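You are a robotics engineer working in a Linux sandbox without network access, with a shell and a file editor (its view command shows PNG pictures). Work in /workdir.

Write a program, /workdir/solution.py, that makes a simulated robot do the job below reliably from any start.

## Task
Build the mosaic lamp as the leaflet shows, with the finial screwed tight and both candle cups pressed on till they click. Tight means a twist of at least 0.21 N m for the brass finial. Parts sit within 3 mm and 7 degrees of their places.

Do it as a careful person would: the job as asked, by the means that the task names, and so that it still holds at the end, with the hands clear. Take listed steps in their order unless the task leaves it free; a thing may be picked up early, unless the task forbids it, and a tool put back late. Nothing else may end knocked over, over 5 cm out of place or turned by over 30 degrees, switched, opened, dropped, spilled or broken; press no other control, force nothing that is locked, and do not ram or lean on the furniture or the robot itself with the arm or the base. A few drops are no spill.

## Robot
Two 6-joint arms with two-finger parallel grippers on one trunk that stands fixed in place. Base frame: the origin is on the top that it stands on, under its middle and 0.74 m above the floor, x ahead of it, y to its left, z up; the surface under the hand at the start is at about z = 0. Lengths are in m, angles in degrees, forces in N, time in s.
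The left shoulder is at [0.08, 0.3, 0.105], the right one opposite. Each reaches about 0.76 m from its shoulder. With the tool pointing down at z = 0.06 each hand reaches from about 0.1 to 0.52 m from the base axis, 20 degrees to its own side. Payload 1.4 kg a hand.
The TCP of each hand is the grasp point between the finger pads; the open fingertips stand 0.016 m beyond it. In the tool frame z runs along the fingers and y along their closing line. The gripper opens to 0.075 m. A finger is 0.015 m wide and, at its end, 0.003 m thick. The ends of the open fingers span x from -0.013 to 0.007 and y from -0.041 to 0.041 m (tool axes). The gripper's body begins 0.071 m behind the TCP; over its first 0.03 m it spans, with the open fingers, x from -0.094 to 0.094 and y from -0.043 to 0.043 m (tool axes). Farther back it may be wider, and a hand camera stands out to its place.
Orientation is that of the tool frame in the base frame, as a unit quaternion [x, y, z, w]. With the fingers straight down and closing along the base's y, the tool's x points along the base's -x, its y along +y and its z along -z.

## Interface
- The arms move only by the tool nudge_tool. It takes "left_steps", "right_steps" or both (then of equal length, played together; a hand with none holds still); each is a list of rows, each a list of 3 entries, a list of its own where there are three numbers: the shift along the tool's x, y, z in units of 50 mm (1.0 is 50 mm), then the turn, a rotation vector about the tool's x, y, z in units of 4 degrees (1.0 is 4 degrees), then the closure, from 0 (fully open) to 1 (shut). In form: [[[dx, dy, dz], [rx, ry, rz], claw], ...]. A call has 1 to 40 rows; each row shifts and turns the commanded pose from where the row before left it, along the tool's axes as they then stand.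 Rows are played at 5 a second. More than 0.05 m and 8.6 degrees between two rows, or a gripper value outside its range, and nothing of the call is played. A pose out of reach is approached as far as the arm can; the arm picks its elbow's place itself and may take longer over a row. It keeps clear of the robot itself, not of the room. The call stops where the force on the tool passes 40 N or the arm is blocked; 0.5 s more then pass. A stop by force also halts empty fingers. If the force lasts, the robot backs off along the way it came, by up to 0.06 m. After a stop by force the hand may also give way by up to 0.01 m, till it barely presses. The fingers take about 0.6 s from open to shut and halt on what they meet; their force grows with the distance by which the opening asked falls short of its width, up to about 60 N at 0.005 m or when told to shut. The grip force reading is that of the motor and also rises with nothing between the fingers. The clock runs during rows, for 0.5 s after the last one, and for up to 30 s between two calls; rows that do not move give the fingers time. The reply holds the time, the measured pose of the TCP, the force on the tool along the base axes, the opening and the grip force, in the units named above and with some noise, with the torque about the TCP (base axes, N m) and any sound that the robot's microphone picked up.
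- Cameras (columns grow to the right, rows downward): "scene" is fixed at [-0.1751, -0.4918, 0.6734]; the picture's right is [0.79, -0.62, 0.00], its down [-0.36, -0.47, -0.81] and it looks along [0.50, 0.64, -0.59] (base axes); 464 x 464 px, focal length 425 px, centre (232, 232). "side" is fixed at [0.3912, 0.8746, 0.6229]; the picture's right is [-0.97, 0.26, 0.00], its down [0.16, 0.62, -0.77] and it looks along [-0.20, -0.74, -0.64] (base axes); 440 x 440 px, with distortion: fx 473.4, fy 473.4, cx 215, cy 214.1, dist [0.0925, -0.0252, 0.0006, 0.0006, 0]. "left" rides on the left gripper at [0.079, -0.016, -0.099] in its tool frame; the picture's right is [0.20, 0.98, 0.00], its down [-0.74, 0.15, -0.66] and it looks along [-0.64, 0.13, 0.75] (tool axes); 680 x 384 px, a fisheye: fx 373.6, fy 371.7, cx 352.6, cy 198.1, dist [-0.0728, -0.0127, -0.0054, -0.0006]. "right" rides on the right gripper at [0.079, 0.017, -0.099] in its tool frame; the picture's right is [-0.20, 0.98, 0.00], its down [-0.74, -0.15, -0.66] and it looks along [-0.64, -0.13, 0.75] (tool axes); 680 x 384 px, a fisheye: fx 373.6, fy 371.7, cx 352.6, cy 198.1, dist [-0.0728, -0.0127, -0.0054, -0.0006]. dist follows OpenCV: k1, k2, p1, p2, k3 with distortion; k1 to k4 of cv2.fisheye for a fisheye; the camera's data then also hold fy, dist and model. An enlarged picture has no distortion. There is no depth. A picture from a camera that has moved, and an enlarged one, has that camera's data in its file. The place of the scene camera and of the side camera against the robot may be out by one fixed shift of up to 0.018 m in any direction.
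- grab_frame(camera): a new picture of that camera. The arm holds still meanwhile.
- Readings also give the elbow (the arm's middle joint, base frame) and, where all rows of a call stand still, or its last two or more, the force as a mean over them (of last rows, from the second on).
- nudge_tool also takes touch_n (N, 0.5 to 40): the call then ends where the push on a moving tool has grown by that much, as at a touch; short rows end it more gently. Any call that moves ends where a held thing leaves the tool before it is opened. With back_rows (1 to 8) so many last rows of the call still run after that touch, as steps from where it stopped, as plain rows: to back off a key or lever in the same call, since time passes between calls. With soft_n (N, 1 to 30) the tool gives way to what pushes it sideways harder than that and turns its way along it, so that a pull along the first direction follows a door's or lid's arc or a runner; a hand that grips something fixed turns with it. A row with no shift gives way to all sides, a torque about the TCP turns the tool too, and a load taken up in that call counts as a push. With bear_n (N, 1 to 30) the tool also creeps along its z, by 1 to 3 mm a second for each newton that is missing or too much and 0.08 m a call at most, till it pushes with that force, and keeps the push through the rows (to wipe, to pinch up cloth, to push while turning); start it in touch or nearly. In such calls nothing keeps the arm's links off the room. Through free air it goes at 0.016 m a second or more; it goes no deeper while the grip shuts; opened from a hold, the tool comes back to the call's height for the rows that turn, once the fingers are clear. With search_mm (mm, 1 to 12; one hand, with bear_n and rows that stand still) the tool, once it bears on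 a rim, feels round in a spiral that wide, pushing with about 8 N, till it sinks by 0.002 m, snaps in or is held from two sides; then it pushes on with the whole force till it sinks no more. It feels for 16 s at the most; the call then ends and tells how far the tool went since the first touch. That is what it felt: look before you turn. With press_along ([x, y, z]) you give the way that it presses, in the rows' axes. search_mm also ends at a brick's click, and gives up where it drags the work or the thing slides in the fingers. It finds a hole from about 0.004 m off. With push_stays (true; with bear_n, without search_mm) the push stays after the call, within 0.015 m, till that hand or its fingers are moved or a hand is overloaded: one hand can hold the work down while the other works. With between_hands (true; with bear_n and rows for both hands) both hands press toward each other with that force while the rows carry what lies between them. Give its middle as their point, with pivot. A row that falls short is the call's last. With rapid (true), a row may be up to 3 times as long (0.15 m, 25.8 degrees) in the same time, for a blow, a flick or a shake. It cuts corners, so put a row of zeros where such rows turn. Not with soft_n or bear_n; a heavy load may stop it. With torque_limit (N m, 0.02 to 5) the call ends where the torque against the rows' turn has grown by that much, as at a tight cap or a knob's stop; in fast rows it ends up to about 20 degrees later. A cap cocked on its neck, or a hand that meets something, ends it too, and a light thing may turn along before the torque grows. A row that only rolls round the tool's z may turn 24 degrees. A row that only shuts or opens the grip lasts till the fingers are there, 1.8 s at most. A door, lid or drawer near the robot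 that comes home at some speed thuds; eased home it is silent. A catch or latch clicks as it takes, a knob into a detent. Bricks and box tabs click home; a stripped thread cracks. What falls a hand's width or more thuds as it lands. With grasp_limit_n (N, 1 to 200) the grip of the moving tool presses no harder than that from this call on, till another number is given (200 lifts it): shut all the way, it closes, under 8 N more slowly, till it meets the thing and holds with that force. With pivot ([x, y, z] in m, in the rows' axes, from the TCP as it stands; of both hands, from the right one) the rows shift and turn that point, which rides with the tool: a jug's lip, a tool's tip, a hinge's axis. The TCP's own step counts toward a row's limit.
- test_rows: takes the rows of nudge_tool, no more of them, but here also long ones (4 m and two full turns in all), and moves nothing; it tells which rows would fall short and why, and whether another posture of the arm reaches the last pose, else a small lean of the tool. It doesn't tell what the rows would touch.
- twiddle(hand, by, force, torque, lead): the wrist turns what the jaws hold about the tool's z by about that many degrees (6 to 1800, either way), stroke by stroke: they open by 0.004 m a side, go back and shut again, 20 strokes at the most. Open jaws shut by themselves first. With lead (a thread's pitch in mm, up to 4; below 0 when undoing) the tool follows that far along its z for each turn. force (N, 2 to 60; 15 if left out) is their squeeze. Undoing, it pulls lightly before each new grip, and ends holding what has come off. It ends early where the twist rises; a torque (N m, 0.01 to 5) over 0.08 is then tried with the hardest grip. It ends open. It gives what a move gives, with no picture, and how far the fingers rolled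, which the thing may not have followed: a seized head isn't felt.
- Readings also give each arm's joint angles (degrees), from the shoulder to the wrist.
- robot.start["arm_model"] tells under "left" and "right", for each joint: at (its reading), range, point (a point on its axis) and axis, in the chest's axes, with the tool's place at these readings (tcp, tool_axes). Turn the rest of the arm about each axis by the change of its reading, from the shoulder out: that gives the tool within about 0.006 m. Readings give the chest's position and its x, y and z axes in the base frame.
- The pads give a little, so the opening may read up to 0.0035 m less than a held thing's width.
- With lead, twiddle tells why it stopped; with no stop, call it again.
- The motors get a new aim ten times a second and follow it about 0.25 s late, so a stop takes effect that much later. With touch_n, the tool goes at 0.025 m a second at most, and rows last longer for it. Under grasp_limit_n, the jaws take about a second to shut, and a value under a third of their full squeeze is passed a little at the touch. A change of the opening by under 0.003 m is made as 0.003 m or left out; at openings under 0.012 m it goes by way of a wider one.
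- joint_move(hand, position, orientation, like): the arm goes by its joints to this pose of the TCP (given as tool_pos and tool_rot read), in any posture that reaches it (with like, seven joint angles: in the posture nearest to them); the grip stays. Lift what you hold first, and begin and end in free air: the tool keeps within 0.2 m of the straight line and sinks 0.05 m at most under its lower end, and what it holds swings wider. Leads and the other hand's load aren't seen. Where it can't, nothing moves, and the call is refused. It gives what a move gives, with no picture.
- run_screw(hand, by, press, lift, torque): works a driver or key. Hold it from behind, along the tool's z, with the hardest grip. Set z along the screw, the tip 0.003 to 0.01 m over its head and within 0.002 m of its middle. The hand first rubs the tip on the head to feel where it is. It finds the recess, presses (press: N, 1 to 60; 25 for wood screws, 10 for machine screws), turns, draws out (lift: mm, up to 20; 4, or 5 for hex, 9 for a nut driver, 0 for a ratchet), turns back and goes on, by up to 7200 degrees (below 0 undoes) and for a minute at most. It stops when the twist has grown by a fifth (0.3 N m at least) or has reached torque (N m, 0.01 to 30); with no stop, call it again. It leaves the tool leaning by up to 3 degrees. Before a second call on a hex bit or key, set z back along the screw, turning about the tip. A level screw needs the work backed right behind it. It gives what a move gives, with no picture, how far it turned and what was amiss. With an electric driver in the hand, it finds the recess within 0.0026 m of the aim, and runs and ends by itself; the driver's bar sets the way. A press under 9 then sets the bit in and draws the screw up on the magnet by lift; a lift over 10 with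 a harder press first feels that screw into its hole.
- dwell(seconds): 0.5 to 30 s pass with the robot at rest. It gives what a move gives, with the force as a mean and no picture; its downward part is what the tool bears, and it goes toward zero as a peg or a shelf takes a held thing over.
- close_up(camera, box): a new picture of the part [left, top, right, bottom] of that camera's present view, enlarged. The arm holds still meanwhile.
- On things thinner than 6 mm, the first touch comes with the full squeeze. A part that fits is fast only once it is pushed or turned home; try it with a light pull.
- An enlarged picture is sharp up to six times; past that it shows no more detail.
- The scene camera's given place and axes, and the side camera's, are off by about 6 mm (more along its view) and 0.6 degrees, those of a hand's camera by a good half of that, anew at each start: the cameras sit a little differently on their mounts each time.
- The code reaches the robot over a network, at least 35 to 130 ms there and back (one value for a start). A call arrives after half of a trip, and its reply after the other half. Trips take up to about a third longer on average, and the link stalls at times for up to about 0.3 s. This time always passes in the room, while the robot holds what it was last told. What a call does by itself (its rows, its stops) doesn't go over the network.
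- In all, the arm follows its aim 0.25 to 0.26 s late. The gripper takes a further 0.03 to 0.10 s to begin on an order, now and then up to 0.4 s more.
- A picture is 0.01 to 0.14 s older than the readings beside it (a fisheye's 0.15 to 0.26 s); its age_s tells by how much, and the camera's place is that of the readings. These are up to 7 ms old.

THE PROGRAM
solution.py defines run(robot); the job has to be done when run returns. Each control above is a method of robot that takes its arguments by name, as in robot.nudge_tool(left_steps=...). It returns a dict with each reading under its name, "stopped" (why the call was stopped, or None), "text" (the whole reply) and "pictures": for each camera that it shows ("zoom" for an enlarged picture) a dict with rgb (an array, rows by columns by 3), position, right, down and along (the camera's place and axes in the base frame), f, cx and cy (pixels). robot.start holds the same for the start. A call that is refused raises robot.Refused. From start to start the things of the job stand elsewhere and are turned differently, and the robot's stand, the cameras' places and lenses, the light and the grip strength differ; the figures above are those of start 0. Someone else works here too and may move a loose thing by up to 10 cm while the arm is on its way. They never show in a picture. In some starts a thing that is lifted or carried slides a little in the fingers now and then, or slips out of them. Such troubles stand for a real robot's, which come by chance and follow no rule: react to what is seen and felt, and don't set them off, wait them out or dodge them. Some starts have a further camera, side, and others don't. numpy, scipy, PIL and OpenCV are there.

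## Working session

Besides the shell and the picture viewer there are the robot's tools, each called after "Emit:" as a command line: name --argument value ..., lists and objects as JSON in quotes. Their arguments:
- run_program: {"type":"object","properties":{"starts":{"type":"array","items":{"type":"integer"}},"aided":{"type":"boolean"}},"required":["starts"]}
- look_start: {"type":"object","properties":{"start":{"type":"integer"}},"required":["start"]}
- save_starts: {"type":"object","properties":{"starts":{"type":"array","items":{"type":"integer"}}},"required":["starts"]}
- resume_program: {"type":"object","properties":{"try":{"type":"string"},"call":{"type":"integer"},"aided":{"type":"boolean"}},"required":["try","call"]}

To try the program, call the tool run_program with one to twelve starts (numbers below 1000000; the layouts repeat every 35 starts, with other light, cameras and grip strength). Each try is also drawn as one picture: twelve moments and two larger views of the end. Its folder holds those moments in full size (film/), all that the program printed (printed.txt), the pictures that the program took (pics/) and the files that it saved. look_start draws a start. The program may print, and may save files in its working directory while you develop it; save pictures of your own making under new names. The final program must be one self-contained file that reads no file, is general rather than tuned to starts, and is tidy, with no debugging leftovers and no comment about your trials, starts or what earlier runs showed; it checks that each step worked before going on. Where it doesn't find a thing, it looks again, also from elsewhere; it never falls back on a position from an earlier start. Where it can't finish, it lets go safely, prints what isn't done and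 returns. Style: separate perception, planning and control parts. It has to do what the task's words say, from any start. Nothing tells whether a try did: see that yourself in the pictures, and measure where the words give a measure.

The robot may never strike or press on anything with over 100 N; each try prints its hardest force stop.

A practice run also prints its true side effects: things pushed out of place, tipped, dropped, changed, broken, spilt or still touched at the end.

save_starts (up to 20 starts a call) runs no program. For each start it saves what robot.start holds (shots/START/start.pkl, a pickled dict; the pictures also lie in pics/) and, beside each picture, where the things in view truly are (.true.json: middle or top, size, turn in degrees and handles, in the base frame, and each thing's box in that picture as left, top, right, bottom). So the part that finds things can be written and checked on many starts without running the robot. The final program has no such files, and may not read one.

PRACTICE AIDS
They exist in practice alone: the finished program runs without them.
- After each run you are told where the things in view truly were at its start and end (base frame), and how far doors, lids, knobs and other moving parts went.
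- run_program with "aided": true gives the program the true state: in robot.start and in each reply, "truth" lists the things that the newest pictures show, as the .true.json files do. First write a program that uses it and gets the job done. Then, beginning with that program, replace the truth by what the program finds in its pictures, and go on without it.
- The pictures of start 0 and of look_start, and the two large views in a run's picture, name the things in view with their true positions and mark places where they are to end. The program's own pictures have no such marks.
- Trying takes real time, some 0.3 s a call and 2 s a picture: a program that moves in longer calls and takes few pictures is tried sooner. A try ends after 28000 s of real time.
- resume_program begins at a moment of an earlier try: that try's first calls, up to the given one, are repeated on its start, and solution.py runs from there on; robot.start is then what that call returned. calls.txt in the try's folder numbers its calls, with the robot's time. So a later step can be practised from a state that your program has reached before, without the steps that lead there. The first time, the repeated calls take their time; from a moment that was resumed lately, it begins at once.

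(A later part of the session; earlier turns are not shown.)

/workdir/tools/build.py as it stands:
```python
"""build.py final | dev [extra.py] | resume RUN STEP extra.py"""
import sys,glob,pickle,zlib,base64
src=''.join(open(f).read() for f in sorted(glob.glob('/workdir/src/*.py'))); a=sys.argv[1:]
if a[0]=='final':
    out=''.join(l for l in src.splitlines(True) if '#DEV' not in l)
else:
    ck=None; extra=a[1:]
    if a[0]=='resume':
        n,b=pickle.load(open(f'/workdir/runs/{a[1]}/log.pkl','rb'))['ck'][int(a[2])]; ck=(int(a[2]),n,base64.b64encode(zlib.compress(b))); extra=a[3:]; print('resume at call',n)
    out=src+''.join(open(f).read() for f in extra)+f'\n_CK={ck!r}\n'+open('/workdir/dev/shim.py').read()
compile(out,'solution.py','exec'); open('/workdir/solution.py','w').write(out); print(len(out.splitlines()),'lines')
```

Emit:
run_program --starts '[6021,6023,6026,6027,6028,6029,6030,6031,6033,6034,6035,6043]'

```text
start 6021: the program ran to its end; ended at 945 s after 551 calls; force stops 0; side effects: none; picture: runs/031_start6021/film.png
truly, at the start (base frame, m): brass bell middle [0.385, 0.52, 0.02], turned -90.0 degrees; blue eye bead middle [0.235, 0.44, 0.021], turned -90.0 degrees; brass collar middle [0.385, 0.36, 0.01], turned -90.0 degrees; two-armed bracket middle [0.31, 0.445, 0.016], turned -90.0 degrees; red bead middle [0.235, 0.525, 0.016], turned -90.0 degrees; votive candle middle [0.29, -0.034, 0.02], turned -92.0 degrees; mosaic shade middle [0.372, -0.038, 0.039], turned -92.0 degrees; votive candle middle [0.285, -0.144, 0.02], turned -92.0 degrees; mosaic shade middle [0.367, -0.148, 0.039], turned -92.0 degrees; brass finial middle [0.235, 0.36, 0.024], turned 90.0 degrees; candle cup middle [0.21, -0.031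, 0.018], turned 88.0 degrees; candle cup middle [0.206, -0.141, 0.018], turned 88.0 degrees; orange napkin middle [0.369, -0.317, 0.018], its own corners [[0.377, -0.298, 0.001], [0.471, -0.343, 0.001], [0.281, -0.307, 0.04], [0.233, -0.303, 0.001]], 22% lying open; lamp foot middle [0.335, 0.18, 0.08], turned -90.0 degrees; lamp leaflet middle [0.57, 0.205, 0.133], turned -86.0 degrees; green stem tray middle [0.31, 0.445, 0.007], turned -90.0 degrees
truly, at the end (base frame, m): brass bell middle [0.335, 0.18, 0.046], turned 101.0 degrees; blue eye bead middle [0.335, 0.18, 0.079], turned -160.0 degrees; brass collar middle [0.335, 0.18, 0.102], turned -120.0 degrees; two-armed bracket middle [0.335, 0.18, 0.12], turned -91.0 degrees; red bead middle [0.334, 0.179, 0.136], turned 179.0 degrees; votive candle middle [0.333, 0.101, 0.153], turned -102.0 degrees; mosaic shade middle [0.333, 0.099, 0.175], turned -103.0 degrees; votive candle middle [0.336, 0.26, 0.153], turned -60.0 degrees; mosaic shade middle [0.337, 0.26, 0.175], turned -52.0 degrees; brass finial middle [0.335, 0.18, 0.167], turned 77.0 degrees; candle cup middle [0.336, 0.26, 0.133], turned 77.0 degrees; candle cup middle [0.333, 0.1, 0.133], turned 88.0 degrees; green stem tray middle [0.31, 0.445, 0.007], turned -90.0 degrees; orange napkin middle [0.369, -0.317, 0.018], its own corners [[0.377, -0.298, 0.001], [0.471, -0.343, 0.001], [0.281, -0.307, 0.04], [0.233, -0.303, 0.001]], 22% lying open; lamp foot middle [0.335, 0.18, 0.08], turned -90.0 degrees; yellow t-shirt middle [0.385, 0.684, 0.035], its own corners (two of the hem, then the upper outer ends) [[0.406, 0.594, 0.014], [0.419, 0.679, 0.002], [0.457, 0.754, 0.001], [0.295, 0.645, 0.004]], the middle of its top edge [0.344, 0.77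, 0.004], 22% lying open
Attempt 1 at the bracket failed: the part slipped out of the fingers.
The lamp is built.

start 6023: the program ran to its end; ended at 1089 s after 627 calls; force stops 0; side effects: none; picture: runs/031_start6023/film.png
truly, at the start (base frame, m): brass bell middle [0.335, 0.27, 0.02], turned -90.0 degrees; blue eye bead middle [0.185, 0.19, 0.021], turned -90.0 degrees; brass collar middle [0.335, 0.11, 0.01], turned -90.0 degrees; two-armed bracket middle [0.26, 0.195, 0.016], turned -90.0 degrees; red bead middle [0.185, 0.275, 0.016], turned -90.0 degrees; votive candle middle [0.272, -0.281, 0.02], turned 46.0 degrees; mosaic shade middle [0.34, -0.28, 0.039], turned -90.0 degrees; votive candle middle [0.239, -0.393, 0.02], turned -175.0 degrees; mosaic shade middle [0.34, -0.39, 0.039], turned -90.0 degrees; brass finial middle [0.185, 0.11, 0.024], turned 90.0 degrees; candle cup middle [0.178, -0.28, 0.018], turned 90.0 degrees; candle cup middle [0.178, -0.39, 0.018], turned 90.0 degrees; yellow t-shirt middle [0.335, 0.434, 0.035], its own corners (two of the hem, then the upper outer ends) [[0.356, 0.344, 0.014], [0.369, 0.429, 0.002], [0.407, 0.504, 0.001], [0.245, 0.395, 0.004]], the middle of its top edge [0.294, 0.52, 0.004], 22% lying open; green shade tray middle [0.26, -0.335, 0.007], turned -90.0 degrees; green stem tray middle [0.26, 0.195, 0.007], turned -90.0 degrees; lamp leaflet middle [0.526, -0.119, 0.133], turned -91.0 degrees
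truly, at the end (base frame, m): brass bell middle [0.284, -0.07, 0.046], turned -169.0 degrees; blue eye bead middle [0.284, -0.07, 0.079], turned -99.0 degrees; brass collar middle [0.286, -0.07, 0.102], turned -71.0 degrees; two-armed bracket middle [0.285, -0.07, 0.12], turned -89.0 degrees; votive candle middle [0.284, 0.009, 0.153], turned 103.0 degrees; mosaic shade middle [0.284, 0.011, 0.175], turned -59.0 degrees; votive candle middle [0.285, -0.15, 0.153], turned -172.0 degrees; mosaic shade middle [0.285, -0.149, 0.175], turned -9.0 degrees; brass finial middle [0.285, -0.07, 0.167], turned 48.0 degrees; candle cup middle [0.284, 0.01, 0.133], turned -148.0 degrees; candle cup middle [0.285, -0.15, 0.133], turned -67.0 degrees; yellow t-shirt middle [0.335, 0.434, 0.035], its own corners (two of the hem, then the upper outer ends) [[0.356, 0.344, 0.014], [0.369, 0.429, 0.002], [0.407, 0.504, 0.001], [0.245, 0.395, 0.004]], the middle of its top edge [0.294, 0.52, 0.004], 22% lying open; green shade tray middle [0.26, -0.335, 0.007], turned -90.0 degrees; orange napkin middle [0.319, -0.567, 0.018], its own corners [[0.327, -0.548, 0.001], [0.421, -0.593, 0.001], [0.231, -0.557, 0.04], [0.183, -0.553, 0.001]], 22% lying open; green stem tray middle [0.26, 0.195, 0.007], turned -90.0 degrees; lamp foot middle [0.285, -0.07, 0.08], turned -90.0 degrees
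Attempt 1 at the cup failed: the cup is not where it was.
Attempt 1 at the candle failed: the part slipped out of the fingers.
The lamp is built.

start 6026: the program ran to its end; ended at 1021 s after 581 calls; force stops 0; side effects: none; picture: runs/031_start6026/film.png
truly, at the start (base frame, m): brass bell middle [0.335, 0.27, 0.02], turned -90.0 degrees; blue eye bead middle [0.185, 0.19, 0.021], turned -90.0 degrees; brass collar middle [0.335, 0.11, 0.01], turned -90.0 degrees; two-armed bracket middle [0.26, 0.195, 0.016], turned -90.0 degrees; red bead middle [0.185, 0.275, 0.016], turned -90.0 degrees; votive candle middle [0.28, -0.295, 0.02], turned -2.0 degrees; mosaic shade middle [0.347, -0.263, 0.039], turned -89.0 degrees; votive candle middle [0.266, -0.374, 0.02], turned -89.0 degrees; mosaic shade middle [0.348, -0.373, 0.039], turned -89.0 degrees; brass finial middle [0.185, 0.11, 0.024], turned 90.0 degrees; candle cup middle [0.185, -0.265, 0.018], turned 91.0 degrees; candle cup middle [0.186, -0.375, 0.018], turned 91.0 degrees; yellow t-shirt middle [0.335, 0.434, 0.035], its own corners (two of the hem, then the upper outer ends) [[0.356, 0.344, 0.014], [0.369, 0.429, 0.002], [0.407, 0.504, 0.001], [0.245, 0.395, 0.004]], the middle of its top edge [0.294, 0.52, 0.004], 22% lying open; green shade tray middle [0.267, -0.319, 0.007], turned -89.0 degrees; green stem tray middle [0.26, 0.195, 0.007], turned -90.0 degrees; lamp leaflet middle [0.533, -0.1, 0.133], turned -90.0 degrees
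truly, at the end (base frame, m): brass bell middle [0.285, -0.069, 0.046], turned 170.0 degrees; blue eye bead middle [0.285, -0.069, 0.079], turned -130.0 degrees; brass collar middle [0.286, -0.071, 0.102], turned -100.0 degrees; two-armed bracket middle [0.285, -0.07, 0.12], turned -90.0 degrees; red bead middle [0.286, -0.07, 0.136], turned -120.0 degrees; votive candle middle [0.284, 0.01, 0.153], turned 38.0 degrees; mosaic shade middle [0.283, -0.15, 0.175], turned -48.0 degrees; votive candle middle [0.284, -0.149, 0.153], turned -69.0 degrees; mosaic shade middle [0.284, 0.01, 0.175], turned -29.0 degrees; brass finial middle [0.285, -0.07, 0.167], turned 46.0 degrees; candle cup middle [0.284, -0.15, 0.133], turned 131.0 degrees; candle cup middle [0.285, 0.01, 0.133], turned -128.0 degrees; yellow t-shirt middle [0.335, 0.434, 0.035], its own corners (two of the hem, then the upper outer ends) [[0.356, 0.344, 0.014], [0.369, 0.429, 0.002], [0.407, 0.504, 0.001], [0.245, 0.395, 0.004]], the middle of its top edge [0.294, 0.52, 0.004], 22% lying open; green shade tray middle [0.268, -0.319, 0.007], turned -89.0 degrees; orange napkin middle [0.319, -0.567, 0.018], its own corners [[0.327, -0.548, 0.001], [0.421, -0.593, 0.001], [0.231, -0.557, 0.04], [0.183, -0.553, 0.001]], 22% lying open; green stem tray middle [0.26, 0.195, 0.007], turned -90.0 degrees
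The lamp is built.

start 6027: the program ran to its end; ended at 1000 s after 536 calls; force stops 0; side effects: none; picture: runs/031_start6027/film.png
truly, at the start (base frame, m): brass bell middle [0.385, 0.52, 0.02], turned -90.0 degrees; blue eye bead middle [0.235, 0.44, 0.021], turned -90.0 degrees; brass collar middle [0.385, 0.36, 0.01], turned -90.0 degrees; two-armed bracket middle [0.31, 0.445, 0.016], turned -90.0 degrees; red bead middle [0.235, 0.525, 0.016], turned -90.0 degrees; votive candle middle [0.303, -0.038, 0.02], turned -90.0 degrees; mosaic shade middle [0.385, -0.039, 0.039], turned -90.0 degrees; votive candle middle [0.289, -0.09, 0.02], turned -177.0 degrees; mosaic shade middle [0.384, -0.149, 0.039], turned -90.0 degrees; brass finial middle [0.235, 0.36, 0.024], turned 90.0 degrees; candle cup middle [0.223, -0.038, 0.018], turned 90.0 degrees; candle cup middle [0.222, -0.148, 0.018], turned 90.0 degrees; orange napkin middle [0.369, -0.317, 0.018], its own corners [[0.377, -0.298, 0.001], [0.471, -0.343, 0.001], [0.281, -0.307, 0.04], [0.233, -0.303, 0.001]], 22% lying open; lamp foot middle [0.335, 0.18, 0.08], turned -90.0 degrees; green stem tray middle [0.31, 0.445, 0.007], turned -90.0 degrees; lamp leaflet middle [0.551, 0.152, 0.133], turned -91.0 degrees
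truly, at the end (base frame, m): brass bell middle [0.335, 0.18, 0.046], turned 101.0 degrees; blue eye bead middle [0.336, 0.179, 0.079], turned 90.0 degrees; brass collar middle [0.335, 0.179, 0.102], turned -120.0 degrees; two-armed bracket middle [0.335, 0.18, 0.12], turned 91.0 degrees; red bead middle [0.335, 0.179, 0.136], turned 180.0 degrees; votive candle middle [0.333, 0.26, 0.153], turned -89.0 degrees; mosaic shade middle [0.336, 0.1, 0.175], turned -99.0 degrees; votive candle middle [0.337, 0.101, 0.153], turned -96.0 degrees; mosaic shade middle [0.335, 0.26, 0.175], turned -50.0 degrees; brass finial middle [0.335, 0.18, 0.167], turned -23.0 degrees; candle cup middle [0.334, 0.26, 0.133], turned 91.0 degrees; candle cup middle [0.336, 0.1, 0.133], turned 141.0 degrees; green stem tray middle [0.31, 0.445, 0.007], turned -90.0 degrees; orange napkin middle [0.369, -0.317, 0.018], its own corners [[0.377, -0.298, 0.001], [0.471, -0.343, 0.001], [0.281, -0.307, 0.04], [0.233, -0.303, 0.001]], 22% lying open; lamp foot middle [0.335, 0.18, 0.08], turned -90.0 degrees; yellow t-shirt middle [0.385, 0.684, 0.035], its own corners (two of the hem, then the upper outer ends) [[0.406, 0.594, 0.014], [0.419, 0.679, 0.002], [0.457, 0.754, 0.001], [0.295, 0.645, 0.004]], the middle of its top edge [0.344, 0.77, 0.004], 22% lying open
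The lamp is built.

start 6028: the program ran to its end; ended at 1089 s after 605 calls; force stops 0; side effects: none; picture: runs/031_start6028/film.png
truly, at the start (base frame, m): brass bell middle [0.335, 0.27, 0.02], turned -90.0 degrees; blue eye bead middle [0.185, 0.19, 0.021], turned -90.0 degrees; brass collar middle [0.335, 0.11, 0.01], turned -90.0 degrees; two-armed bracket middle [0.26, 0.195, 0.016], turned -90.0 degrees; red bead middle [0.185, 0.275, 0.016], turned -90.0 degrees; votive candle middle [0.258, -0.28, 0.02], turned -90.0 degrees; mosaic shade middle [0.34, -0.28, 0.039], turned -90.0 degrees; votive candle middle [0.273, -0.364, 0.02], turned -154.0 degrees; mosaic shade middle [0.34, -0.39, 0.039], turned -90.0 degrees; brass finial middle [0.185, 0.11, 0.024], turned 90.0 degrees; candle cup middle [0.178, -0.28, 0.018], turned 90.0 degrees; candle cup middle [0.178, -0.39, 0.018], turned 90.0 degrees; yellow t-shirt middle [0.335, 0.434, 0.035], its own corners (two of the hem, then the upper outer ends) [[0.356, 0.344, 0.014], [0.369, 0.429, 0.002], [0.407, 0.504, 0.001], [0.245, 0.395, 0.004]], the middle of its top edge [0.294, 0.52, 0.004], 22% lying open; green shade tray middle [0.26, -0.335, 0.007], turned -90.0 degrees; green stem tray middle [0.26, 0.195, 0.007], turned -90.0 degrees; lamp leaflet middle [0.531, -0.097, 0.133], turned -90.0 degrees
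truly, at the end (base frame, m): brass bell middle [0.284, -0.07, 0.046], turned 81.0 degrees; blue eye bead middle [0.286, -0.07, 0.079], turned -130.0 degrees; brass collar middle [0.286, -0.07, 0.102], turned -78.0 degrees; two-armed bracket middle [0.285, -0.07, 0.12], turned -90.0 degrees; red bead middle [0.285, -0.07, 0.136], turned -121.0 degrees; votive candle middle [0.285, 0.01, 0.153], turned 9.0 degrees; mosaic shade middle [0.286, 0.011, 0.175], turned -58.0 degrees; votive candle middle [0.284, -0.149, 0.153], turned -115.0 degrees; mosaic shade middle [0.284, -0.149, 0.175], turned 0.0 degrees; brass finial middle [0.285, -0.07, 0.167], turned 47.0 degrees; candle cup middle [0.285, -0.15, 0.133], turned -70.0 degrees; candle cup middle [0.286, 0.01, 0.133], turned -111.0 degrees; green shade tray middle [0.26, -0.335, 0.007], turned -90.0 degrees; yellow t-shirt middle [0.335, 0.434, 0.035], its own corners (two of the hem, then the upper outer ends) [[0.356, 0.344, 0.014], [0.369, 0.429, 0.002], [0.407, 0.504, 0.001], [0.245, 0.395, 0.004]], the middle of its top edge [0.294, 0.52, 0.004], 22% lying open; orange napkin middle [0.319, -0.567, 0.018], its own corners [[0.327, -0.548, 0.001], [0.421, -0.593, 0.001], [0.231, -0.557, 0.04], [0.183, -0.553, 0.001]], 22% lying open; green stem tray middle [0.26, 0.195, 0.007], turned -90.0 degrees
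Attempt 1 at the cup failed: the part slipped out of the fingers.
The lamp is built.

start 6029: the program ran to its end; ended at 1152 s after 649 calls; force stops 0; side effects: none; picture: runs/031_start6029/film.png
truly, at the start (base frame, m): brass bell middle [0.335, 0.27, 0.02], turned -90.0 degrees; blue eye bead middle [0.185, 0.19, 0.021], turned -90.0 degrees; brass collar middle [0.335, 0.11, 0.01], turned -90.0 degrees; two-armed bracket middle [0.26, 0.195, 0.016], turned -90.0 degrees; red bead middle [0.185, 0.275, 0.016], turned -90.0 degrees; votive candle middle [0.258, -0.28, 0.02], turned -90.0 degrees; mosaic shade middle [0.34, -0.28, 0.039], turned -90.0 degrees; votive candle middle [0.258, -0.39, 0.02], turned -90.0 degrees; mosaic shade middle [0.34, -0.39, 0.039], turned -90.0 degrees; brass finial middle [0.185, 0.11, 0.024], turned 90.0 degrees; candle cup middle [0.178, -0.28, 0.018], turned 90.0 degrees; candle cup middle [0.178, -0.39, 0.018], turned 90.0 degrees; yellow t-shirt middle [0.335, 0.434, 0.035], its own corners (two of the hem, then the upper outer ends) [[0.356, 0.344, 0.014], [0.369, 0.429, 0.002], [0.407, 0.504, 0.001], [0.245, 0.395, 0.004]], the middle of its top edge [0.294, 0.52, 0.004], 22% lying open; green shade tray middle [0.26, -0.335, 0.007], turned -90.0 degrees; green stem tray middle [0.26, 0.195, 0.007], turned -90.0 degrees; lamp leaflet middle [0.534, -0.093, 0.133], turned -91.0 degrees
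truly, at the end (base frame, m): brass bell middle [0.285, -0.069, 0.046], turned -144.0 degrees; blue eye bead middle [0.285, -0.069, 0.079], turned 120.0 degrees; brass collar middle [0.286, -0.07, 0.102], turned -69.0 degrees; two-armed bracket middle [0.285, -0.07, 0.12], turned -90.0 degrees; red bead middle [0.286, -0.07, 0.136], turned -119.0 degrees; votive candle middle [0.285, -0.149, 0.153], turned -38.0 degrees; mosaic shade middle [0.286, -0.149, 0.175], turned -38.0 degrees; votive candle middle [0.283, 0.011, 0.153], turned -29.0 degrees; mosaic shade middle [0.284, 0.011, 0.175], turned -47.0 degrees; brass finial middle [0.285, -0.07, 0.167], turned 28.0 degrees; candle cup middle [0.286, -0.15, 0.133], turned -159.0 degrees; candle cup middle [0.285, 0.01, 0.133], turned -109.0 degrees; green shade tray middle [0.26, -0.335, 0.007], turned -90.0 degrees; yellow t-shirt middle [0.335, 0.434, 0.035], its own corners (two of the hem, then the upper outer ends) [[0.356, 0.344, 0.014], [0.369, 0.429, 0.002], [0.407, 0.504, 0.001], [0.245, 0.395, 0.004]], the middle of its top edge [0.294, 0.52, 0.004], 22% lying open; orange napkin middle [0.319, -0.567, 0.018], its own corners [[0.327, -0.548, 0.001], [0.421, -0.593, 0.001], [0.231, -0.557, 0.04], [0.183, -0.553, 0.001]], 22% lying open; green stem tray middle [0.26, 0.195, 0.007], turned -90.0 degrees
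Attempt 1 at the bell failed: the bell is not where it was.
Attempt 2 at the bell failed: the fingers met something beside the bell.
Attempt 1 at the finial failed: the part slipped out of the fingers.
The lamp is built.

start 6030: the program ran to its end; ended at 966 s after 558 calls; force stops 0; side effects: none; picture: runs/031_start6030/film.png
truly, at the start (base frame, m): brass bell middle [0.335, 0.27, 0.02], turned -90.0 degrees; blue eye bead middle [0.185, 0.19, 0.021], turned -90.0 degrees; brass collar middle [0.335, 0.11, 0.01], turned -90.0 degrees; two-armed bracket middle [0.26, 0.195, 0.016], turned -90.0 degrees; red bead middle [0.185, 0.275, 0.016], turned -90.0 degrees; votive candle middle [0.258, -0.28, 0.02], turned -90.0 degrees; mosaic shade middle [0.34, -0.28, 0.039], turned -90.0 degrees; votive candle middle [0.272, -0.37, 0.02], turned 94.0 degrees; mosaic shade middle [0.34, -0.39, 0.039], turned -90.0 degrees; brass finial middle [0.185, 0.11, 0.024], turned 90.0 degrees; candle cup middle [0.178, -0.28, 0.018], turned 90.0 degrees; candle cup middle [0.178, -0.39, 0.018], turned 90.0 degrees; yellow t-shirt middle [0.335, 0.434, 0.035], its own corners (two of the hem, then the upper outer ends) [[0.356, 0.344, 0.014], [0.369, 0.429, 0.002], [0.407, 0.504, 0.001], [0.245, 0.395, 0.004]], the middle of its top edge [0.294, 0.52, 0.004], 22% lying open; green shade tray middle [0.26, -0.335, 0.007], turned -90.0 degrees; green stem tray middle [0.26, 0.195, 0.007], turned -90.0 degrees; lamp leaflet middle [0.513, -0.072, 0.133], turned -87.0 degrees
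truly, at the end (base frame, m): brass bell middle [0.284, -0.07, 0.046], turned -179.0 degrees; blue eye bead middle [0.286, -0.07, 0.079], turned -130.0 degrees; brass collar middle [0.286, -0.071, 0.102], turned -80.0 degrees; two-armed bracket middle [0.285, -0.07, 0.12], turned -89.0 degrees; red bead middle [0.286, -0.07, 0.136], turned -119.0 degrees; votive candle middle [0.283, 0.01, 0.153], turned 10.0 degrees; mosaic shade middle [0.284, 0.011, 0.175], turned -60.0 degrees; votive candle middle [0.286, -0.15, 0.153], turned 134.0 degrees; mosaic shade middle [0.286, -0.15, 0.175], turned -10.0 degrees; brass finial middle [0.285, -0.07, 0.167], turned 47.0 degrees; candle cup middle [0.286, -0.15, 0.133], turned -161.0 degrees; candle cup middle [0.285, 0.01, 0.133], turned -113.0 degrees; green shade tray middle [0.26, -0.335, 0.007], turned -90.0 degrees; yellow t-shirt middle [0.335, 0.434, 0.035], its own corners (two of the hem, then the upper outer ends) [[0.356, 0.344, 0.014], [0.369, 0.429, 0.002], [0.407, 0.504, 0.001], [0.245, 0.395, 0.004]], the middle of its top edge [0.294, 0.52, 0.004], 22% lying open; orange napkin middle [0.319, -0.567, 0.018], its own corners [[0.327, -0.548, 0.001], [0.421, -0.593, 0.001], [0.231, -0.557, 0.04], [0.183, -0.553, 0.001]], 22% lying open; green stem tray middle [0.26, 0.195, 0.007], turned -90.0 degrees
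The lamp is built.

start 6031: the program ran to its end; ended at 1032 s after 590 calls; force stops 0; side effects: none; picture: runs/031_start6031/film.png
truly, at the start (base frame, m): brass bell middle [0.335, 0.27, 0.02], turned -90.0 degrees; blue eye bead middle [0.185, 0.19, 0.021], turned -90.0 degrees; brass collar middle [0.335, 0.11, 0.01], turned -90.0 degrees; two-armed bracket middle [0.26, 0.195, 0.016], turned -90.0 degrees; red bead middle [0.185, 0.275, 0.016], turned -90.0 degrees; votive candle middle [0.25, -0.311, 0.02], turned -164.0 degrees; mosaic shade middle [0.349, -0.284, 0.039], turned -90.0 degrees; votive candle middle [0.282, -0.37, 0.02], turned -156.0 degrees; mosaic shade middle [0.348, -0.394, 0.039], turned -90.0 degrees; brass finial middle [0.185, 0.11, 0.024], turned 90.0 degrees; candle cup middle [0.187, -0.284, 0.018], turned 90.0 degrees; candle cup middle [0.186, -0.394, 0.018], turned 90.0 degrees; yellow t-shirt middle [0.335, 0.434, 0.035], its own corners (two of the hem, then the upper outer ends) [[0.356, 0.344, 0.014], [0.369, 0.429, 0.002], [0.407, 0.504, 0.001], [0.245, 0.395, 0.004]], the middle of its top edge [0.294, 0.52, 0.004], 22% lying open; green shade tray middle [0.269, -0.339, 0.007], turned -90.0 degrees; green stem tray middle [0.26, 0.195, 0.007], turned -90.0 degrees; lamp leaflet middle [0.537, -0.103, 0.133], turned -93.0 degrees
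truly, at the end (base frame, m): brass bell middle [0.285, -0.069, 0.046], turned 171.0 degrees; blue eye bead middle [0.285, -0.069, 0.079], turned -129.0 degrees; brass collar middle [0.285, -0.069, 0.102], turned -90.0 degrees; two-armed bracket middle [0.285, -0.07, 0.12], turned -90.0 degrees; red bead middle [0.285, -0.071, 0.136], turned 49.0 degrees; votive candle middle [0.284, -0.15, 0.153], turned -83.0 degrees; mosaic shade middle [0.285, -0.15, 0.175], turned -106.0 degrees; votive candle middle [0.285, 0.01, 0.153], turned -66.0 degrees; mosaic shade middle [0.285, 0.011, 0.175], turned -20.0 degrees; brass finial middle [0.285, -0.07, 0.167], turned 45.0 degrees; candle cup middle [0.286, 0.01, 0.133], turned -169.0 degrees; candle cup middle [0.284, -0.15, 0.133], turned -119.0 degrees; yellow t-shirt middle [0.335, 0.434, 0.035], its own corners (two of the hem, then the upper outer ends) [[0.356, 0.344, 0.014], [0.369, 0.429, 0.002], [0.407, 0.504, 0.001], [0.245, 0.395, 0.004]], the middle of its top edge [0.294, 0.52, 0.004], 22% lying open; green shade tray middle [0.269, -0.339, 0.007], turned -90.0 degrees; orange napkin middle [0.319, -0.567, 0.018], its own corners [[0.327, -0.548, 0.001], [0.421, -0.593, 0.001], [0.231, -0.557, 0.04], [0.183, -0.553, 0.001]], 22% lying open; green stem tray middle [0.26, 0.195, 0.007], turned -90.0 degrees
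Attempt 1 at the shade failed: the part slipped out of the fingers.
The lamp is built.

start 6033: the program ran to its end; ended at 1083 s after 632 calls; force stops 0; side effects: none; picture: runs/031_start6033/film.png
truly, at the start (base frame, m): brass bell middle [0.335, 0.27, 0.02], turned -90.0 degrees; blue eye bead middle [0.185, 0.19, 0.021], turned -90.0 degrees; brass collar middle [0.335, 0.11, 0.01], turned -90.0 degrees; two-armed bracket middle [0.26, 0.195, 0.016], turned -90.0 degrees; red bead middle [0.185, 0.275, 0.016], turned -90.0 degrees; votive candle middle [0.279, -0.282, 0.02], turned -11.0 degrees; mosaic shade middle [0.34, -0.28, 0.039], turned -90.0 degrees; votive candle middle [0.258, -0.39, 0.02], turned -90.0 degrees; mosaic shade middle [0.34, -0.39, 0.039], turned -90.0 degrees; brass finial middle [0.185, 0.11, 0.024], turned 90.0 degrees; candle cup middle [0.178, -0.28, 0.018], turned 90.0 degrees; candle cup middle [0.178, -0.39, 0.018], turned 90.0 degrees; yellow t-shirt middle [0.335, 0.434, 0.035], its own corners (two of the hem, then the upper outer ends) [[0.356, 0.344, 0.014], [0.369, 0.429, 0.002], [0.407, 0.504, 0.001], [0.245, 0.395, 0.004]], the middle of its top edge [0.294, 0.52, 0.004], 22% lying open; green shade tray middle [0.26, -0.335, 0.007], turned -90.0 degrees; green stem tray middle [0.26, 0.195, 0.007], turned -90.0 degrees; lamp leaflet middle [0.518, -0.116, 0.133], turned -94.0 degrees
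truly, at the end (base frame, m): brass bell middle [0.284, -0.07, 0.046], turned 171.0 degrees; blue eye bead middle [0.284, -0.07, 0.079], turned 10.0 degrees; brass collar middle [0.285, -0.071, 0.102], turned -103.0 degrees; two-armed bracket middle [0.285, -0.07, 0.12], turned -90.0 degrees; red bead middle [0.286, -0.07, 0.136], turned -119.0 degrees; votive candle middle [0.285, -0.149, 0.153], turned 11.0 degrees; mosaic shade middle [0.283, 0.01, 0.175], turned -59.0 degrees; votive candle middle [0.284, 0.01, 0.153], turned -29.0 degrees; mosaic shade middle [0.285, -0.15, 0.175], turned -69.0 degrees; brass finial middle [0.285, -0.07, 0.167], turned 49.0 degrees; candle cup middle [0.285, -0.15, 0.133], turned -68.0 degrees; candle cup middle [0.284, 0.01, 0.133], turned -81.0 degrees; yellow t-shirt middle [0.335, 0.434, 0.035], its own corners (two of the hem, then the upper outer ends) [[0.356, 0.344, 0.014], [0.369, 0.429, 0.002], [0.407, 0.504, 0.001], [0.245, 0.395, 0.004]], the middle of its top edge [0.294, 0.52, 0.004], 22% lying open; green shade tray middle [0.26, -0.335, 0.007], turned -90.0 degrees; orange napkin middle [0.319, -0.567, 0.018], its own corners [[0.327, -0.548, 0.001], [0.421, -0.593, 0.001], [0.231, -0.557, 0.04], [0.183, -0.553, 0.001]], 22% lying open; green stem tray middle [0.26, 0.195, 0.007], turned -90.0 degrees
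Attempt 1 at the cup failed: the part slipped out of the fingers.
The lamp is built.

start 6034: the program ran to its end; ended at 1284 s after 742 calls; force stops 0; side effects: none; picture: runs/031_start6034/film.png
truly, at the start (base frame, m): brass bell middle [0.335, 0.27, 0.02], turned -90.0 degrees; blue eye bead middle [0.185, 0.19, 0.021], turned -90.0 degrees; brass collar middle [0.335, 0.11, 0.01], turned -90.0 degrees; two-armed bracket middle [0.26, 0.195, 0.016], turned -90.0 degrees; red bead middle [0.185, 0.275, 0.016], turned -90.0 degrees; votive candle middle [0.259, -0.278, 0.02], turned -89.0 degrees; mosaic shade middle [0.341, -0.277, 0.039], turned -89.0 degrees; votive candle middle [0.261, -0.388, 0.02], turned -89.0 degrees; mosaic shade middle [0.343, -0.387, 0.039], turned -89.0 degrees; brass finial middle [0.185, 0.11, 0.024], turned 90.0 degrees; candle cup middle [0.179, -0.28, 0.018], turned 91.0 degrees; candle cup middle [0.181, -0.39, 0.018], turned 91.0 degrees; yellow t-shirt middle [0.335, 0.434, 0.035], its own corners (two of the hem, then the upper outer ends) [[0.356, 0.344, 0.014], [0.369, 0.429, 0.002], [0.407, 0.504, 0.001], [0.245, 0.395, 0.004]], the middle of its top edge [0.294, 0.52, 0.004], 22% lying open; green shade tray middle [0.262, -0.333, 0.007], turned -89.0 degrees; green stem tray middle [0.26, 0.195, 0.007], turned -90.0 degrees; lamp leaflet middle [0.518, -0.123, 0.133], turned -94.0 degrees
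truly, at the end (base frame, m): brass bell middle [0.284, -0.07, 0.046], turned -169.0 degrees; blue eye bead middle [0.286, -0.069, 0.079], turned -134.0 degrees; brass collar middle [0.284, -0.07, 0.102], turned -70.0 degrees; two-armed bracket middle [0.285, -0.07, 0.12], turned -90.0 degrees; red bead middle [0.286, -0.07, 0.136], turned -105.0 degrees; votive candle middle [0.284, -0.15, 0.153], turned -38.0 degrees; mosaic shade middle [0.284, 0.01, 0.175], turned 25.0 degrees; votive candle middle [0.284, 0.01, 0.153], turned -29.0 degrees; mosaic shade middle [0.285, -0.15, 0.175], turned -4.0 degrees; brass finial middle [0.285, -0.07, 0.167], turned 46.0 degrees; candle cup middle [0.285, -0.15, 0.133], turned -78.0 degrees; candle cup middle [0.285, 0.01, 0.133], turned 118.0 degrees; yellow t-shirt middle [0.335, 0.434, 0.035], its own corners (two of the hem, then the upper outer ends) [[0.356, 0.344, 0.014], [0.369, 0.429, 0.002], [0.407, 0.504, 0.001], [0.245, 0.395, 0.004]], the middle of its top edge [0.294, 0.52, 0.004], 22% lying open; green shade tray middle [0.262, -0.333, 0.007], turned -89.0 degrees; orange napkin middle [0.319, -0.567, 0.018], its own corners [[0.327, -0.548, 0.001], [0.421, -0.593, 0.001], [0.231, -0.557, 0.04], [0.183, -0.553, 0.001]], 22% lying open; green stem tray middle [0.26, 0.195, 0.007], turned -90.0 degrees
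Attempt 1 at the cup failed: the cup is not where it was.
Attempt 1 at the shade failed: the part slipped out of the fingers.
Attempt 2 at the shade failed: the part slipped out of the fingers.
The lamp is built.

start 6035: the program ran to its end; ended at 981 s after 559 calls; force stops 0; side effects: none; picture: runs/031_start6035/film.png
truly, at the start (base frame, m): brass bell middle [0.335, 0.27, 0.02], turned -90.0 degrees; blue eye bead middle [0.185, 0.19, 0.021], turned -90.0 degrees; brass collar middle [0.335, 0.11, 0.01], turned -90.0 degrees; two-armed bracket middle [0.26, 0.195, 0.016], turned -90.0 degrees; red bead middle [0.185, 0.275, 0.016], turned -90.0 degrees; votive candle middle [0.261, -0.316, 0.02], turned 26.0 degrees; mosaic shade middle [0.342, -0.275, 0.039], turned -89.0 degrees; votive candle middle [0.253, -0.38, 0.02], turned -69.0 degrees; mosaic shade middle [0.344, -0.385, 0.039], turned -89.0 degrees; brass finial middle [0.185, 0.11, 0.024], turned 90.0 degrees; candle cup middle [0.18, -0.277, 0.018], turned 91.0 degrees; candle cup middle [0.182, -0.387, 0.018], turned 91.0 degrees; yellow t-shirt middle [0.335, 0.434, 0.035], its own corners (two of the hem, then the upper outer ends) [[0.356, 0.344, 0.014], [0.369, 0.429, 0.002], [0.407, 0.504, 0.001], [0.245, 0.395, 0.004]], the middle of its top edge [0.294, 0.52, 0.004], 22% lying open; green shade tray middle [0.263, -0.331, 0.007], turned -89.0 degrees; green stem tray middle [0.26, 0.195, 0.007], turned -90.0 degrees; lamp leaflet middle [0.513, -0.105, 0.133], turned -91.0 degrees
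truly, at the end (base frame, m): brass bell middle [0.284, -0.07, 0.046], turned -169.0 degrees; blue eye bead middle [0.285, -0.069, 0.079], turned 120.0 degrees; brass collar middle [0.286, -0.07, 0.102], turned -72.0 degrees; two-armed bracket middle [0.285, -0.07, 0.12], turned -90.0 degrees; red bead middle [0.285, -0.07, 0.136], turned 143.0 degrees; votive candle middle [0.285, 0.011, 0.153], turned 55.0 degrees; mosaic shade middle [0.285, 0.011, 0.175], turned -50.0 degrees; votive candle middle [0.285, -0.15, 0.153], turned 40.0 degrees; mosaic shade middle [0.285, -0.149, 0.175], turned -10.0 degrees; brass finial middle [0.285, -0.07, 0.167], turned 44.0 degrees; candle cup middle [0.286, 0.01, 0.133], turned -151.0 degrees; candle cup middle [0.285, -0.15, 0.133], turned 136.0 degrees; green shade tray middle [0.263, -0.331, 0.007], turned -89.0 degrees; yellow t-shirt middle [0.335, 0.434, 0.035], its own corners (two of the hem, then the upper outer ends) [[0.356, 0.344, 0.014], [0.369, 0.429, 0.002], [0.407, 0.504, 0.001], [0.245, 0.395, 0.004]], the middle of its top edge [0.294, 0.52, 0.004], 22% lying open; orange napkin middle [0.319, -0.567, 0.018], its own corners [[0.327, -0.548, 0.001], [0.421, -0.593, 0.001], [0.231, -0.557, 0.04], [0.183, -0.553, 0.001]], 22% lying open; green stem tray middle [0.26, 0.195, 0.007], turned -90.0 degrees
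Attempt 1 at the red bead failed: the right arm was stopped on its way.
The lamp is built.

start 6043: the program ran to its end; ended at 1039 s after 610 calls; force stops 0; side effects: none; picture: runs/031_start6043/film.png
truly, at the start (base frame, m): brass bell middle [0.335, 0.27, 0.02], turned -90.0 degrees; blue eye bead middle [0.185, 0.19, 0.021], turned -90.0 degrees; brass collar middle [0.335, 0.11, 0.01], turned -90.0 degrees; two-armed bracket middle [0.26, 0.195, 0.016], turned -90.0 degrees; red bead middle [0.185, 0.275, 0.016], turned -90.0 degrees; votive candle middle [0.258, -0.275, 0.02], turned -94.0 degrees; mosaic shade middle [0.34, -0.281, 0.039], turned -94.0 degrees; votive candle middle [0.249, -0.385, 0.02], turned -94.0 degrees; mosaic shade middle [0.331, -0.391, 0.039], turned -94.0 degrees; brass finial middle [0.185, 0.11, 0.024], turned 90.0 degrees; candle cup middle [0.178, -0.269, 0.018], turned 86.0 degrees; candle cup middle [0.17, -0.379, 0.018], turned 86.0 degrees; yellow t-shirt middle [0.335, 0.434, 0.035], its own corners (two of the hem, then the upper outer ends) [[0.356, 0.344, 0.014], [0.369, 0.429, 0.002], [0.407, 0.504, 0.001], [0.245, 0.395, 0.004]], the middle of its top edge [0.294, 0.52, 0.004], 22% lying open; green shade tray middle [0.256, -0.33, 0.007], turned -94.0 degrees; green stem tray middle [0.26, 0.195, 0.007], turned -90.0 degrees; lamp leaflet middle [0.536, -0.071, 0.133], turned -91.0 degrees
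truly, at the end (base frame, m): brass bell middle [0.285, -0.07, 0.046], turned -169.0 degrees; blue eye bead middle [0.286, -0.07, 0.079], turned -130.0 degrees; brass collar middle [0.285, -0.07, 0.102], turned -145.0 degrees; two-armed bracket middle [0.285, -0.07, 0.12], turned -90.0 degrees; red bead middle [0.285, -0.069, 0.136], turned -180.0 degrees; votive candle middle [0.285, -0.149, 0.153], turned -53.0 degrees; mosaic shade middle [0.284, 0.01, 0.175], turned -53.0 degrees; votive candle middle [0.285, 0.01, 0.153], turned -33.0 degrees; mosaic shade middle [0.286, -0.149, 0.175], turned -73.0 degrees; brass finial middle [0.285, -0.07, 0.167], turned 39.0 degrees; candle cup middle [0.285, -0.15, 0.133], turned -173.0 degrees; candle cup middle [0.285, 0.01, 0.133], turned -132.0 degrees; yellow t-shirt middle [0.335, 0.434, 0.035], its own corners (two of the hem, then the upper outer ends) [[0.356, 0.344, 0.014], [0.369, 0.429, 0.002], [0.407, 0.504, 0.001], [0.245, 0.395, 0.004]], the middle of its top edge [0.294, 0.52, 0.004], 22% lying open; green shade tray middle [0.256, -0.33, 0.007], turned -94.0 degrees; orange napkin middle [0.319, -0.567, 0.018], its own corners [[0.327, -0.548, 0.001], [0.421, -0.593, 0.001], [0.231, -0.557, 0.04], [0.183, -0.553, 0.001]], 22% lying open; green stem tray middle [0.26, 0.195, 0.007], turned -90.0 degrees
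Attempt 1 at the collar failed: the collar is not where it was.
The lamp is built.
```

```bash
cd /workdir && head -5 runs/031_start6035/calls.txt | cut -c1-250; for r in runs/031*; do echo "== $r"; grep -iE "stop|left the tool|thud|crack|block|refus" $r/calls.txt | grep -viE "torque|twist" | cut -c1-260 | head -6; done
```

```text
1 1.6 s dwell
2 1.6 s test_rows
3 4.6 s nudge_tool
4 7.7 s nudge_tool
5 8.4 s nudge_tool
== runs/031_start6021
== runs/031_start6023
== runs/031_start6026
== runs/031_start6027
== runs/031_start6028
== runs/031_start6029
== runs/031_start6030
== runs/031_start6031
== runs/031_start6033
== runs/031_start6034
== runs/031_start6035
== runs/031_start6043
```

```bash
cd /workdir && python3 tools/build.py dev && python3 - <<'E'
import glob, cv2, numpy as np
fs=sorted(glob.glob('runs/031_start6023/pics/*_right.png'))[-2:]
cv2.imwrite('dev/end_6023.png',np.hstack([cv2.imread(f) for f in fs]))
E
```

```text
2399 lines
```

View /workdir/dev/end_6023.png

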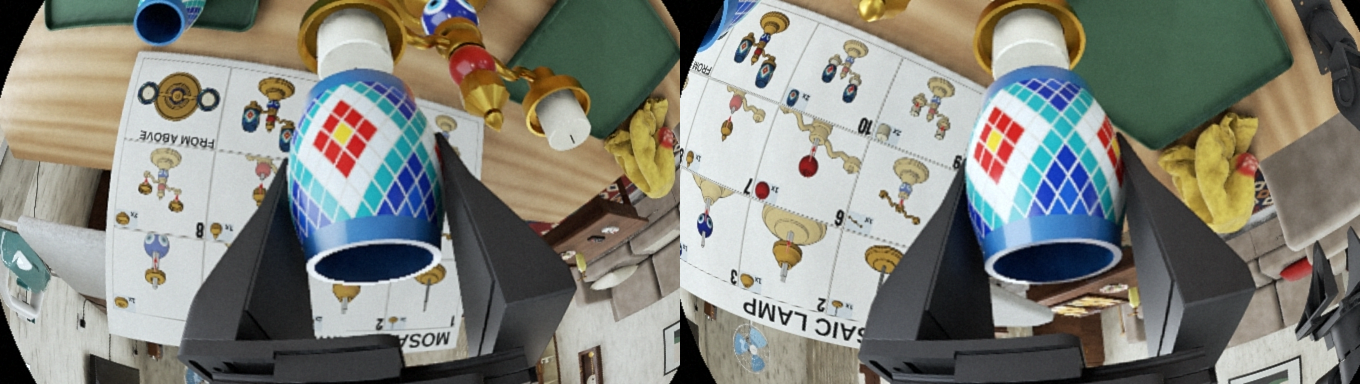

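Emit:
run_program --starts '[6029,6034,6035]' --aided true

```text
start 6029: the program ran to its end; ended at 1002 s after 561 calls; force stops 0; side effects: none; picture: runs/032_start6029/film.png
truly, at the start (base frame, m): brass bell middle [0.335, 0.27, 0.02], turned -90.0 degrees; blue eye bead middle [0.185, 0.19, 0.021], turned -90.0 degrees; brass collar middle [0.335, 0.11, 0.01], turned -90.0 degrees; two-armed bracket middle [0.26, 0.195, 0.016], turned -90.0 degrees; red bead middle [0.185, 0.275, 0.016], turned -90.0 degrees; votive candle middle [0.258, -0.28, 0.02], turned -90.0 degrees; mosaic shade middle [0.34, -0.28, 0.039], turned -90.0 degrees; votive candle middle [0.258, -0.39, 0.02], turned -90.0 degrees; mosaic shade middle [0.34, -0.39, 0.039], turned -90.0 degrees; brass finial middle [0.185, 0.11, 0.024], turned 90.0 degrees; candle cup middle [0.178, -0.28, 0.018], turned 90.0 degrees; candle cup middle [0.178, -0.39, 0.018], turned 90.0 degrees; yellow t-shirt middle [0.335, 0.434, 0.035], its own corners (two of the hem, then the upper outer ends) [[0.356, 0.344, 0.014], [0.369, 0.429, 0.002], [0.407, 0.504, 0.001], [0.245, 0.395, 0.004]], the middle of its top edge [0.294, 0.52, 0.004], 22% lying open; green shade tray middle [0.26, -0.335, 0.007], turned -90.0 degrees; green stem tray middle [0.26, 0.195, 0.007], turned -90.0 degrees; lamp leaflet middle [0.534, -0.093, 0.133], turned -91.0 degrees
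truly, at the end (base frame, m): brass bell middle [0.284, -0.07, 0.046], turned -156.0 degrees; blue eye bead middle [0.285, -0.069, 0.079], turned 117.0 degrees; brass collar middle [0.286, -0.07, 0.102], turned -70.0 degrees; two-armed bracket middle [0.285, -0.07, 0.12], turned -90.0 degrees; red bead middle [0.286, -0.07, 0.136], turned -121.0 degrees; votive candle middle [0.285, -0.149, 0.153], turned -38.0 degrees; mosaic shade middle [0.285, -0.149, 0.175], turned -48.0 degrees; votive candle middle [0.284, 0.009, 0.153], turned -29.0 degrees; mosaic shade middle [0.284, 0.011, 0.175], turned -39.0 degrees; brass finial middle [0.285, -0.07, 0.167], turned 46.0 degrees; candle cup middle [0.285, -0.15, 0.133], turned -162.0 degrees; candle cup middle [0.285, 0.01, 0.133], turned -109.0 degrees; green shade tray middle [0.26, -0.335, 0.007], turned -90.0 degrees; yellow t-shirt middle [0.335, 0.434, 0.035], its own corners (two of the hem, then the upper outer ends) [[0.356, 0.344, 0.014], [0.369, 0.429, 0.002], [0.407, 0.504, 0.001], [0.245, 0.395, 0.004]], the middle of its top edge [0.294, 0.52, 0.004], 22% lying open; orange napkin middle [0.319, -0.567, 0.018], its own corners [[0.327, -0.548, 0.001], [0.421, -0.593, 0.001], [0.231, -0.557, 0.04], [0.183, -0.553, 0.001]], 22% lying open; green stem tray middle [0.26, 0.195, 0.007], turned -90.0 degrees
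The lamp is built.
[560 997s] placed 1 [-0.9  0.4 -0.2  0.1 -0.1  0. ] [284, 11, 140, -39, 0] | real 1779 s

start 6034: the program ran to its end; ended at 1045 s after 593 calls; force stops 0; side effects: none; picture: runs/032_start6034/film.png
truly, at the start (base frame, m): brass bell middle [0.335, 0.27, 0.02], turned -90.0 degrees; blue eye bead middle [0.185, 0.19, 0.021], turned -90.0 degrees; brass collar middle [0.335, 0.11, 0.01], turned -90.0 degrees; two-armed bracket middle [0.26, 0.195, 0.016], turned -90.0 degrees; red bead middle [0.185, 0.275, 0.016], turned -90.0 degrees; votive candle middle [0.259, -0.278, 0.02], turned -89.0 degrees; mosaic shade middle [0.341, -0.277, 0.039], turned -89.0 degrees; votive candle middle [0.261, -0.388, 0.02], turned -89.0 degrees; mosaic shade middle [0.343, -0.387, 0.039], turned -89.0 degrees; brass finial middle [0.185, 0.11, 0.024], turned 90.0 degrees; candle cup middle [0.179, -0.28, 0.018], turned 91.0 degrees; candle cup middle [0.181, -0.39, 0.018], turned 91.0 degrees; yellow t-shirt middle [0.335, 0.434, 0.035], its own corners (two of the hem, then the upper outer ends) [[0.356, 0.344, 0.014], [0.369, 0.429, 0.002], [0.407, 0.504, 0.001], [0.245, 0.395, 0.004]], the middle of its top edge [0.294, 0.52, 0.004], 22% lying open; green shade tray middle [0.262, -0.333, 0.007], turned -89.0 degrees; green stem tray middle [0.26, 0.195, 0.007], turned -90.0 degrees; lamp leaflet middle [0.518, -0.123, 0.133], turned -94.0 degrees
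truly, at the end (base frame, m): brass bell middle [0.284, -0.07, 0.046], turned -169.0 degrees; blue eye bead middle [0.286, -0.07, 0.079], turned -130.0 degrees; brass collar middle [0.285, -0.071, 0.102], turned -69.0 degrees; two-armed bracket middle [0.285, -0.07, 0.12], turned -90.0 degrees; red bead middle [0.286, -0.07, 0.136], turned -120.0 degrees; votive candle middle [0.284, -0.149, 0.153], turned -38.0 degrees; mosaic shade middle [0.284, 0.01, 0.175], turned -57.0 degrees; votive candle middle [0.285, 0.01, 0.153], turned -29.0 degrees; mosaic shade middle [0.284, -0.15, 0.175], turned -7.0 degrees; brass finial middle [0.285, -0.07, 0.167], turned 64.0 degrees; candle cup middle [0.285, -0.15, 0.133], turned -82.0 degrees; candle cup middle [0.285, 0.01, 0.133], turned -118.0 degrees; green shade tray middle [0.262, -0.333, 0.007], turned -89.0 degrees; yellow t-shirt middle [0.335, 0.434, 0.035], its own corners (two of the hem, then the upper outer ends) [[0.356, 0.344, 0.014], [0.369, 0.429, 0.002], [0.407, 0.504, 0.001], [0.245, 0.395, 0.004]], the middle of its top edge [0.294, 0.52, 0.004], 22% lying open; orange napkin middle [0.319, -0.567, 0.018], its own corners [[0.327, -0.548, 0.001], [0.421, -0.593, 0.001], [0.231, -0.557, 0.04], [0.183, -0.553, 0.001]], 22% lying open; green stem tray middle [0.26, 0.195, 0.007], turned -90.0 degrees
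Attempt 1 at the finial failed: the finial is not where it was.
The lamp is built.
[592 1040s] placed 1 [-0.6 -0.2 -0.1  0.1  0.2  0. ] [284, 10, 140, -57, 0] | real 1866 s

start 6035: the program ran to its end; ended at 1060 s after 585 calls; force stops 0; side effects: none; picture: runs/032_start6035/film.png
truly, at the start (base frame, m): brass bell middle [0.335, 0.27, 0.02], turned -90.0 degrees; blue eye bead middle [0.185, 0.19, 0.021], turned -90.0 degrees; brass collar middle [0.335, 0.11, 0.01], turned -90.0 degrees; two-armed bracket middle [0.26, 0.195, 0.016], turned -90.0 degrees; red bead middle [0.185, 0.275, 0.016], turned -90.0 degrees; votive candle middle [0.261, -0.316, 0.02], turned 26.0 degrees; mosaic shade middle [0.342, -0.275, 0.039], turned -89.0 degrees; votive candle middle [0.253, -0.38, 0.02], turned -69.0 degrees; mosaic shade middle [0.344, -0.385, 0.039], turned -89.0 degrees; brass finial middle [0.185, 0.11, 0.024], turned 90.0 degrees; candle cup middle [0.18, -0.277, 0.018], turned 91.0 degrees; candle cup middle [0.182, -0.387, 0.018], turned 91.0 degrees; yellow t-shirt middle [0.335, 0.434, 0.035], its own corners (two of the hem, then the upper outer ends) [[0.356, 0.344, 0.014], [0.369, 0.429, 0.002], [0.407, 0.504, 0.001], [0.245, 0.395, 0.004]], the middle of its top edge [0.294, 0.52, 0.004], 22% lying open; green shade tray middle [0.263, -0.331, 0.007], turned -89.0 degrees; green stem tray middle [0.26, 0.195, 0.007], turned -90.0 degrees; lamp leaflet middle [0.513, -0.105, 0.133], turned -91.0 degrees
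truly, at the end (base frame, m): brass bell middle [0.284, -0.07, 0.046], turned -169.0 degrees; blue eye bead middle [0.285, -0.069, 0.079], turned 121.0 degrees; brass collar middle [0.285, -0.07, 0.102], turned -125.0 degrees; two-armed bracket middle [0.285, -0.07, 0.12], turned -90.0 degrees; red bead middle [0.284, -0.07, 0.136], turned 149.0 degrees; votive candle middle [0.284, 0.01, 0.153], turned 56.0 degrees; mosaic shade middle [0.284, 0.01, 0.175], turned -49.0 degrees; votive candle middle [0.286, -0.15, 0.153], turned 90.0 degrees; mosaic shade middle [0.287, -0.15, 0.175], turned -8.0 degrees; brass finial middle [0.285, -0.07, 0.167], turned 42.0 degrees; candle cup middle [0.285, 0.01, 0.133], turned -150.0 degrees; candle cup middle [0.286, -0.15, 0.134], turned 147.0 degrees; green shade tray middle [0.263, -0.331, 0.007], turned -89.0 degrees; yellow t-shirt middle [0.335, 0.434, 0.035], its own corners (two of the hem, then the upper outer ends) [[0.356, 0.344, 0.014], [0.369, 0.429, 0.002], [0.407, 0.504, 0.001], [0.245, 0.395, 0.004]], the middle of its top edge [0.294, 0.52, 0.004], 22% lying open; orange napkin middle [0.319, -0.567, 0.018], its own corners [[0.327, -0.548, 0.001], [0.421, -0.593, 0.001], [0.231, -0.557, 0.04], [0.183, -0.553, 0.001]], 22% lying open; green stem tray middle [0.26, 0.195, 0.007], turned -90.0 degrees
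Attempt 1 at the collar failed: the collar is not where it was.
Attempt 1 at the red bead failed: the right arm was stopped on its way.
The lamp is built.
[584 1055s] placed 1 [-0.6 -0.2  0.   0.1 -0.1  0. ] [284, 10, 140, -49, 0] | real 1902 s
```

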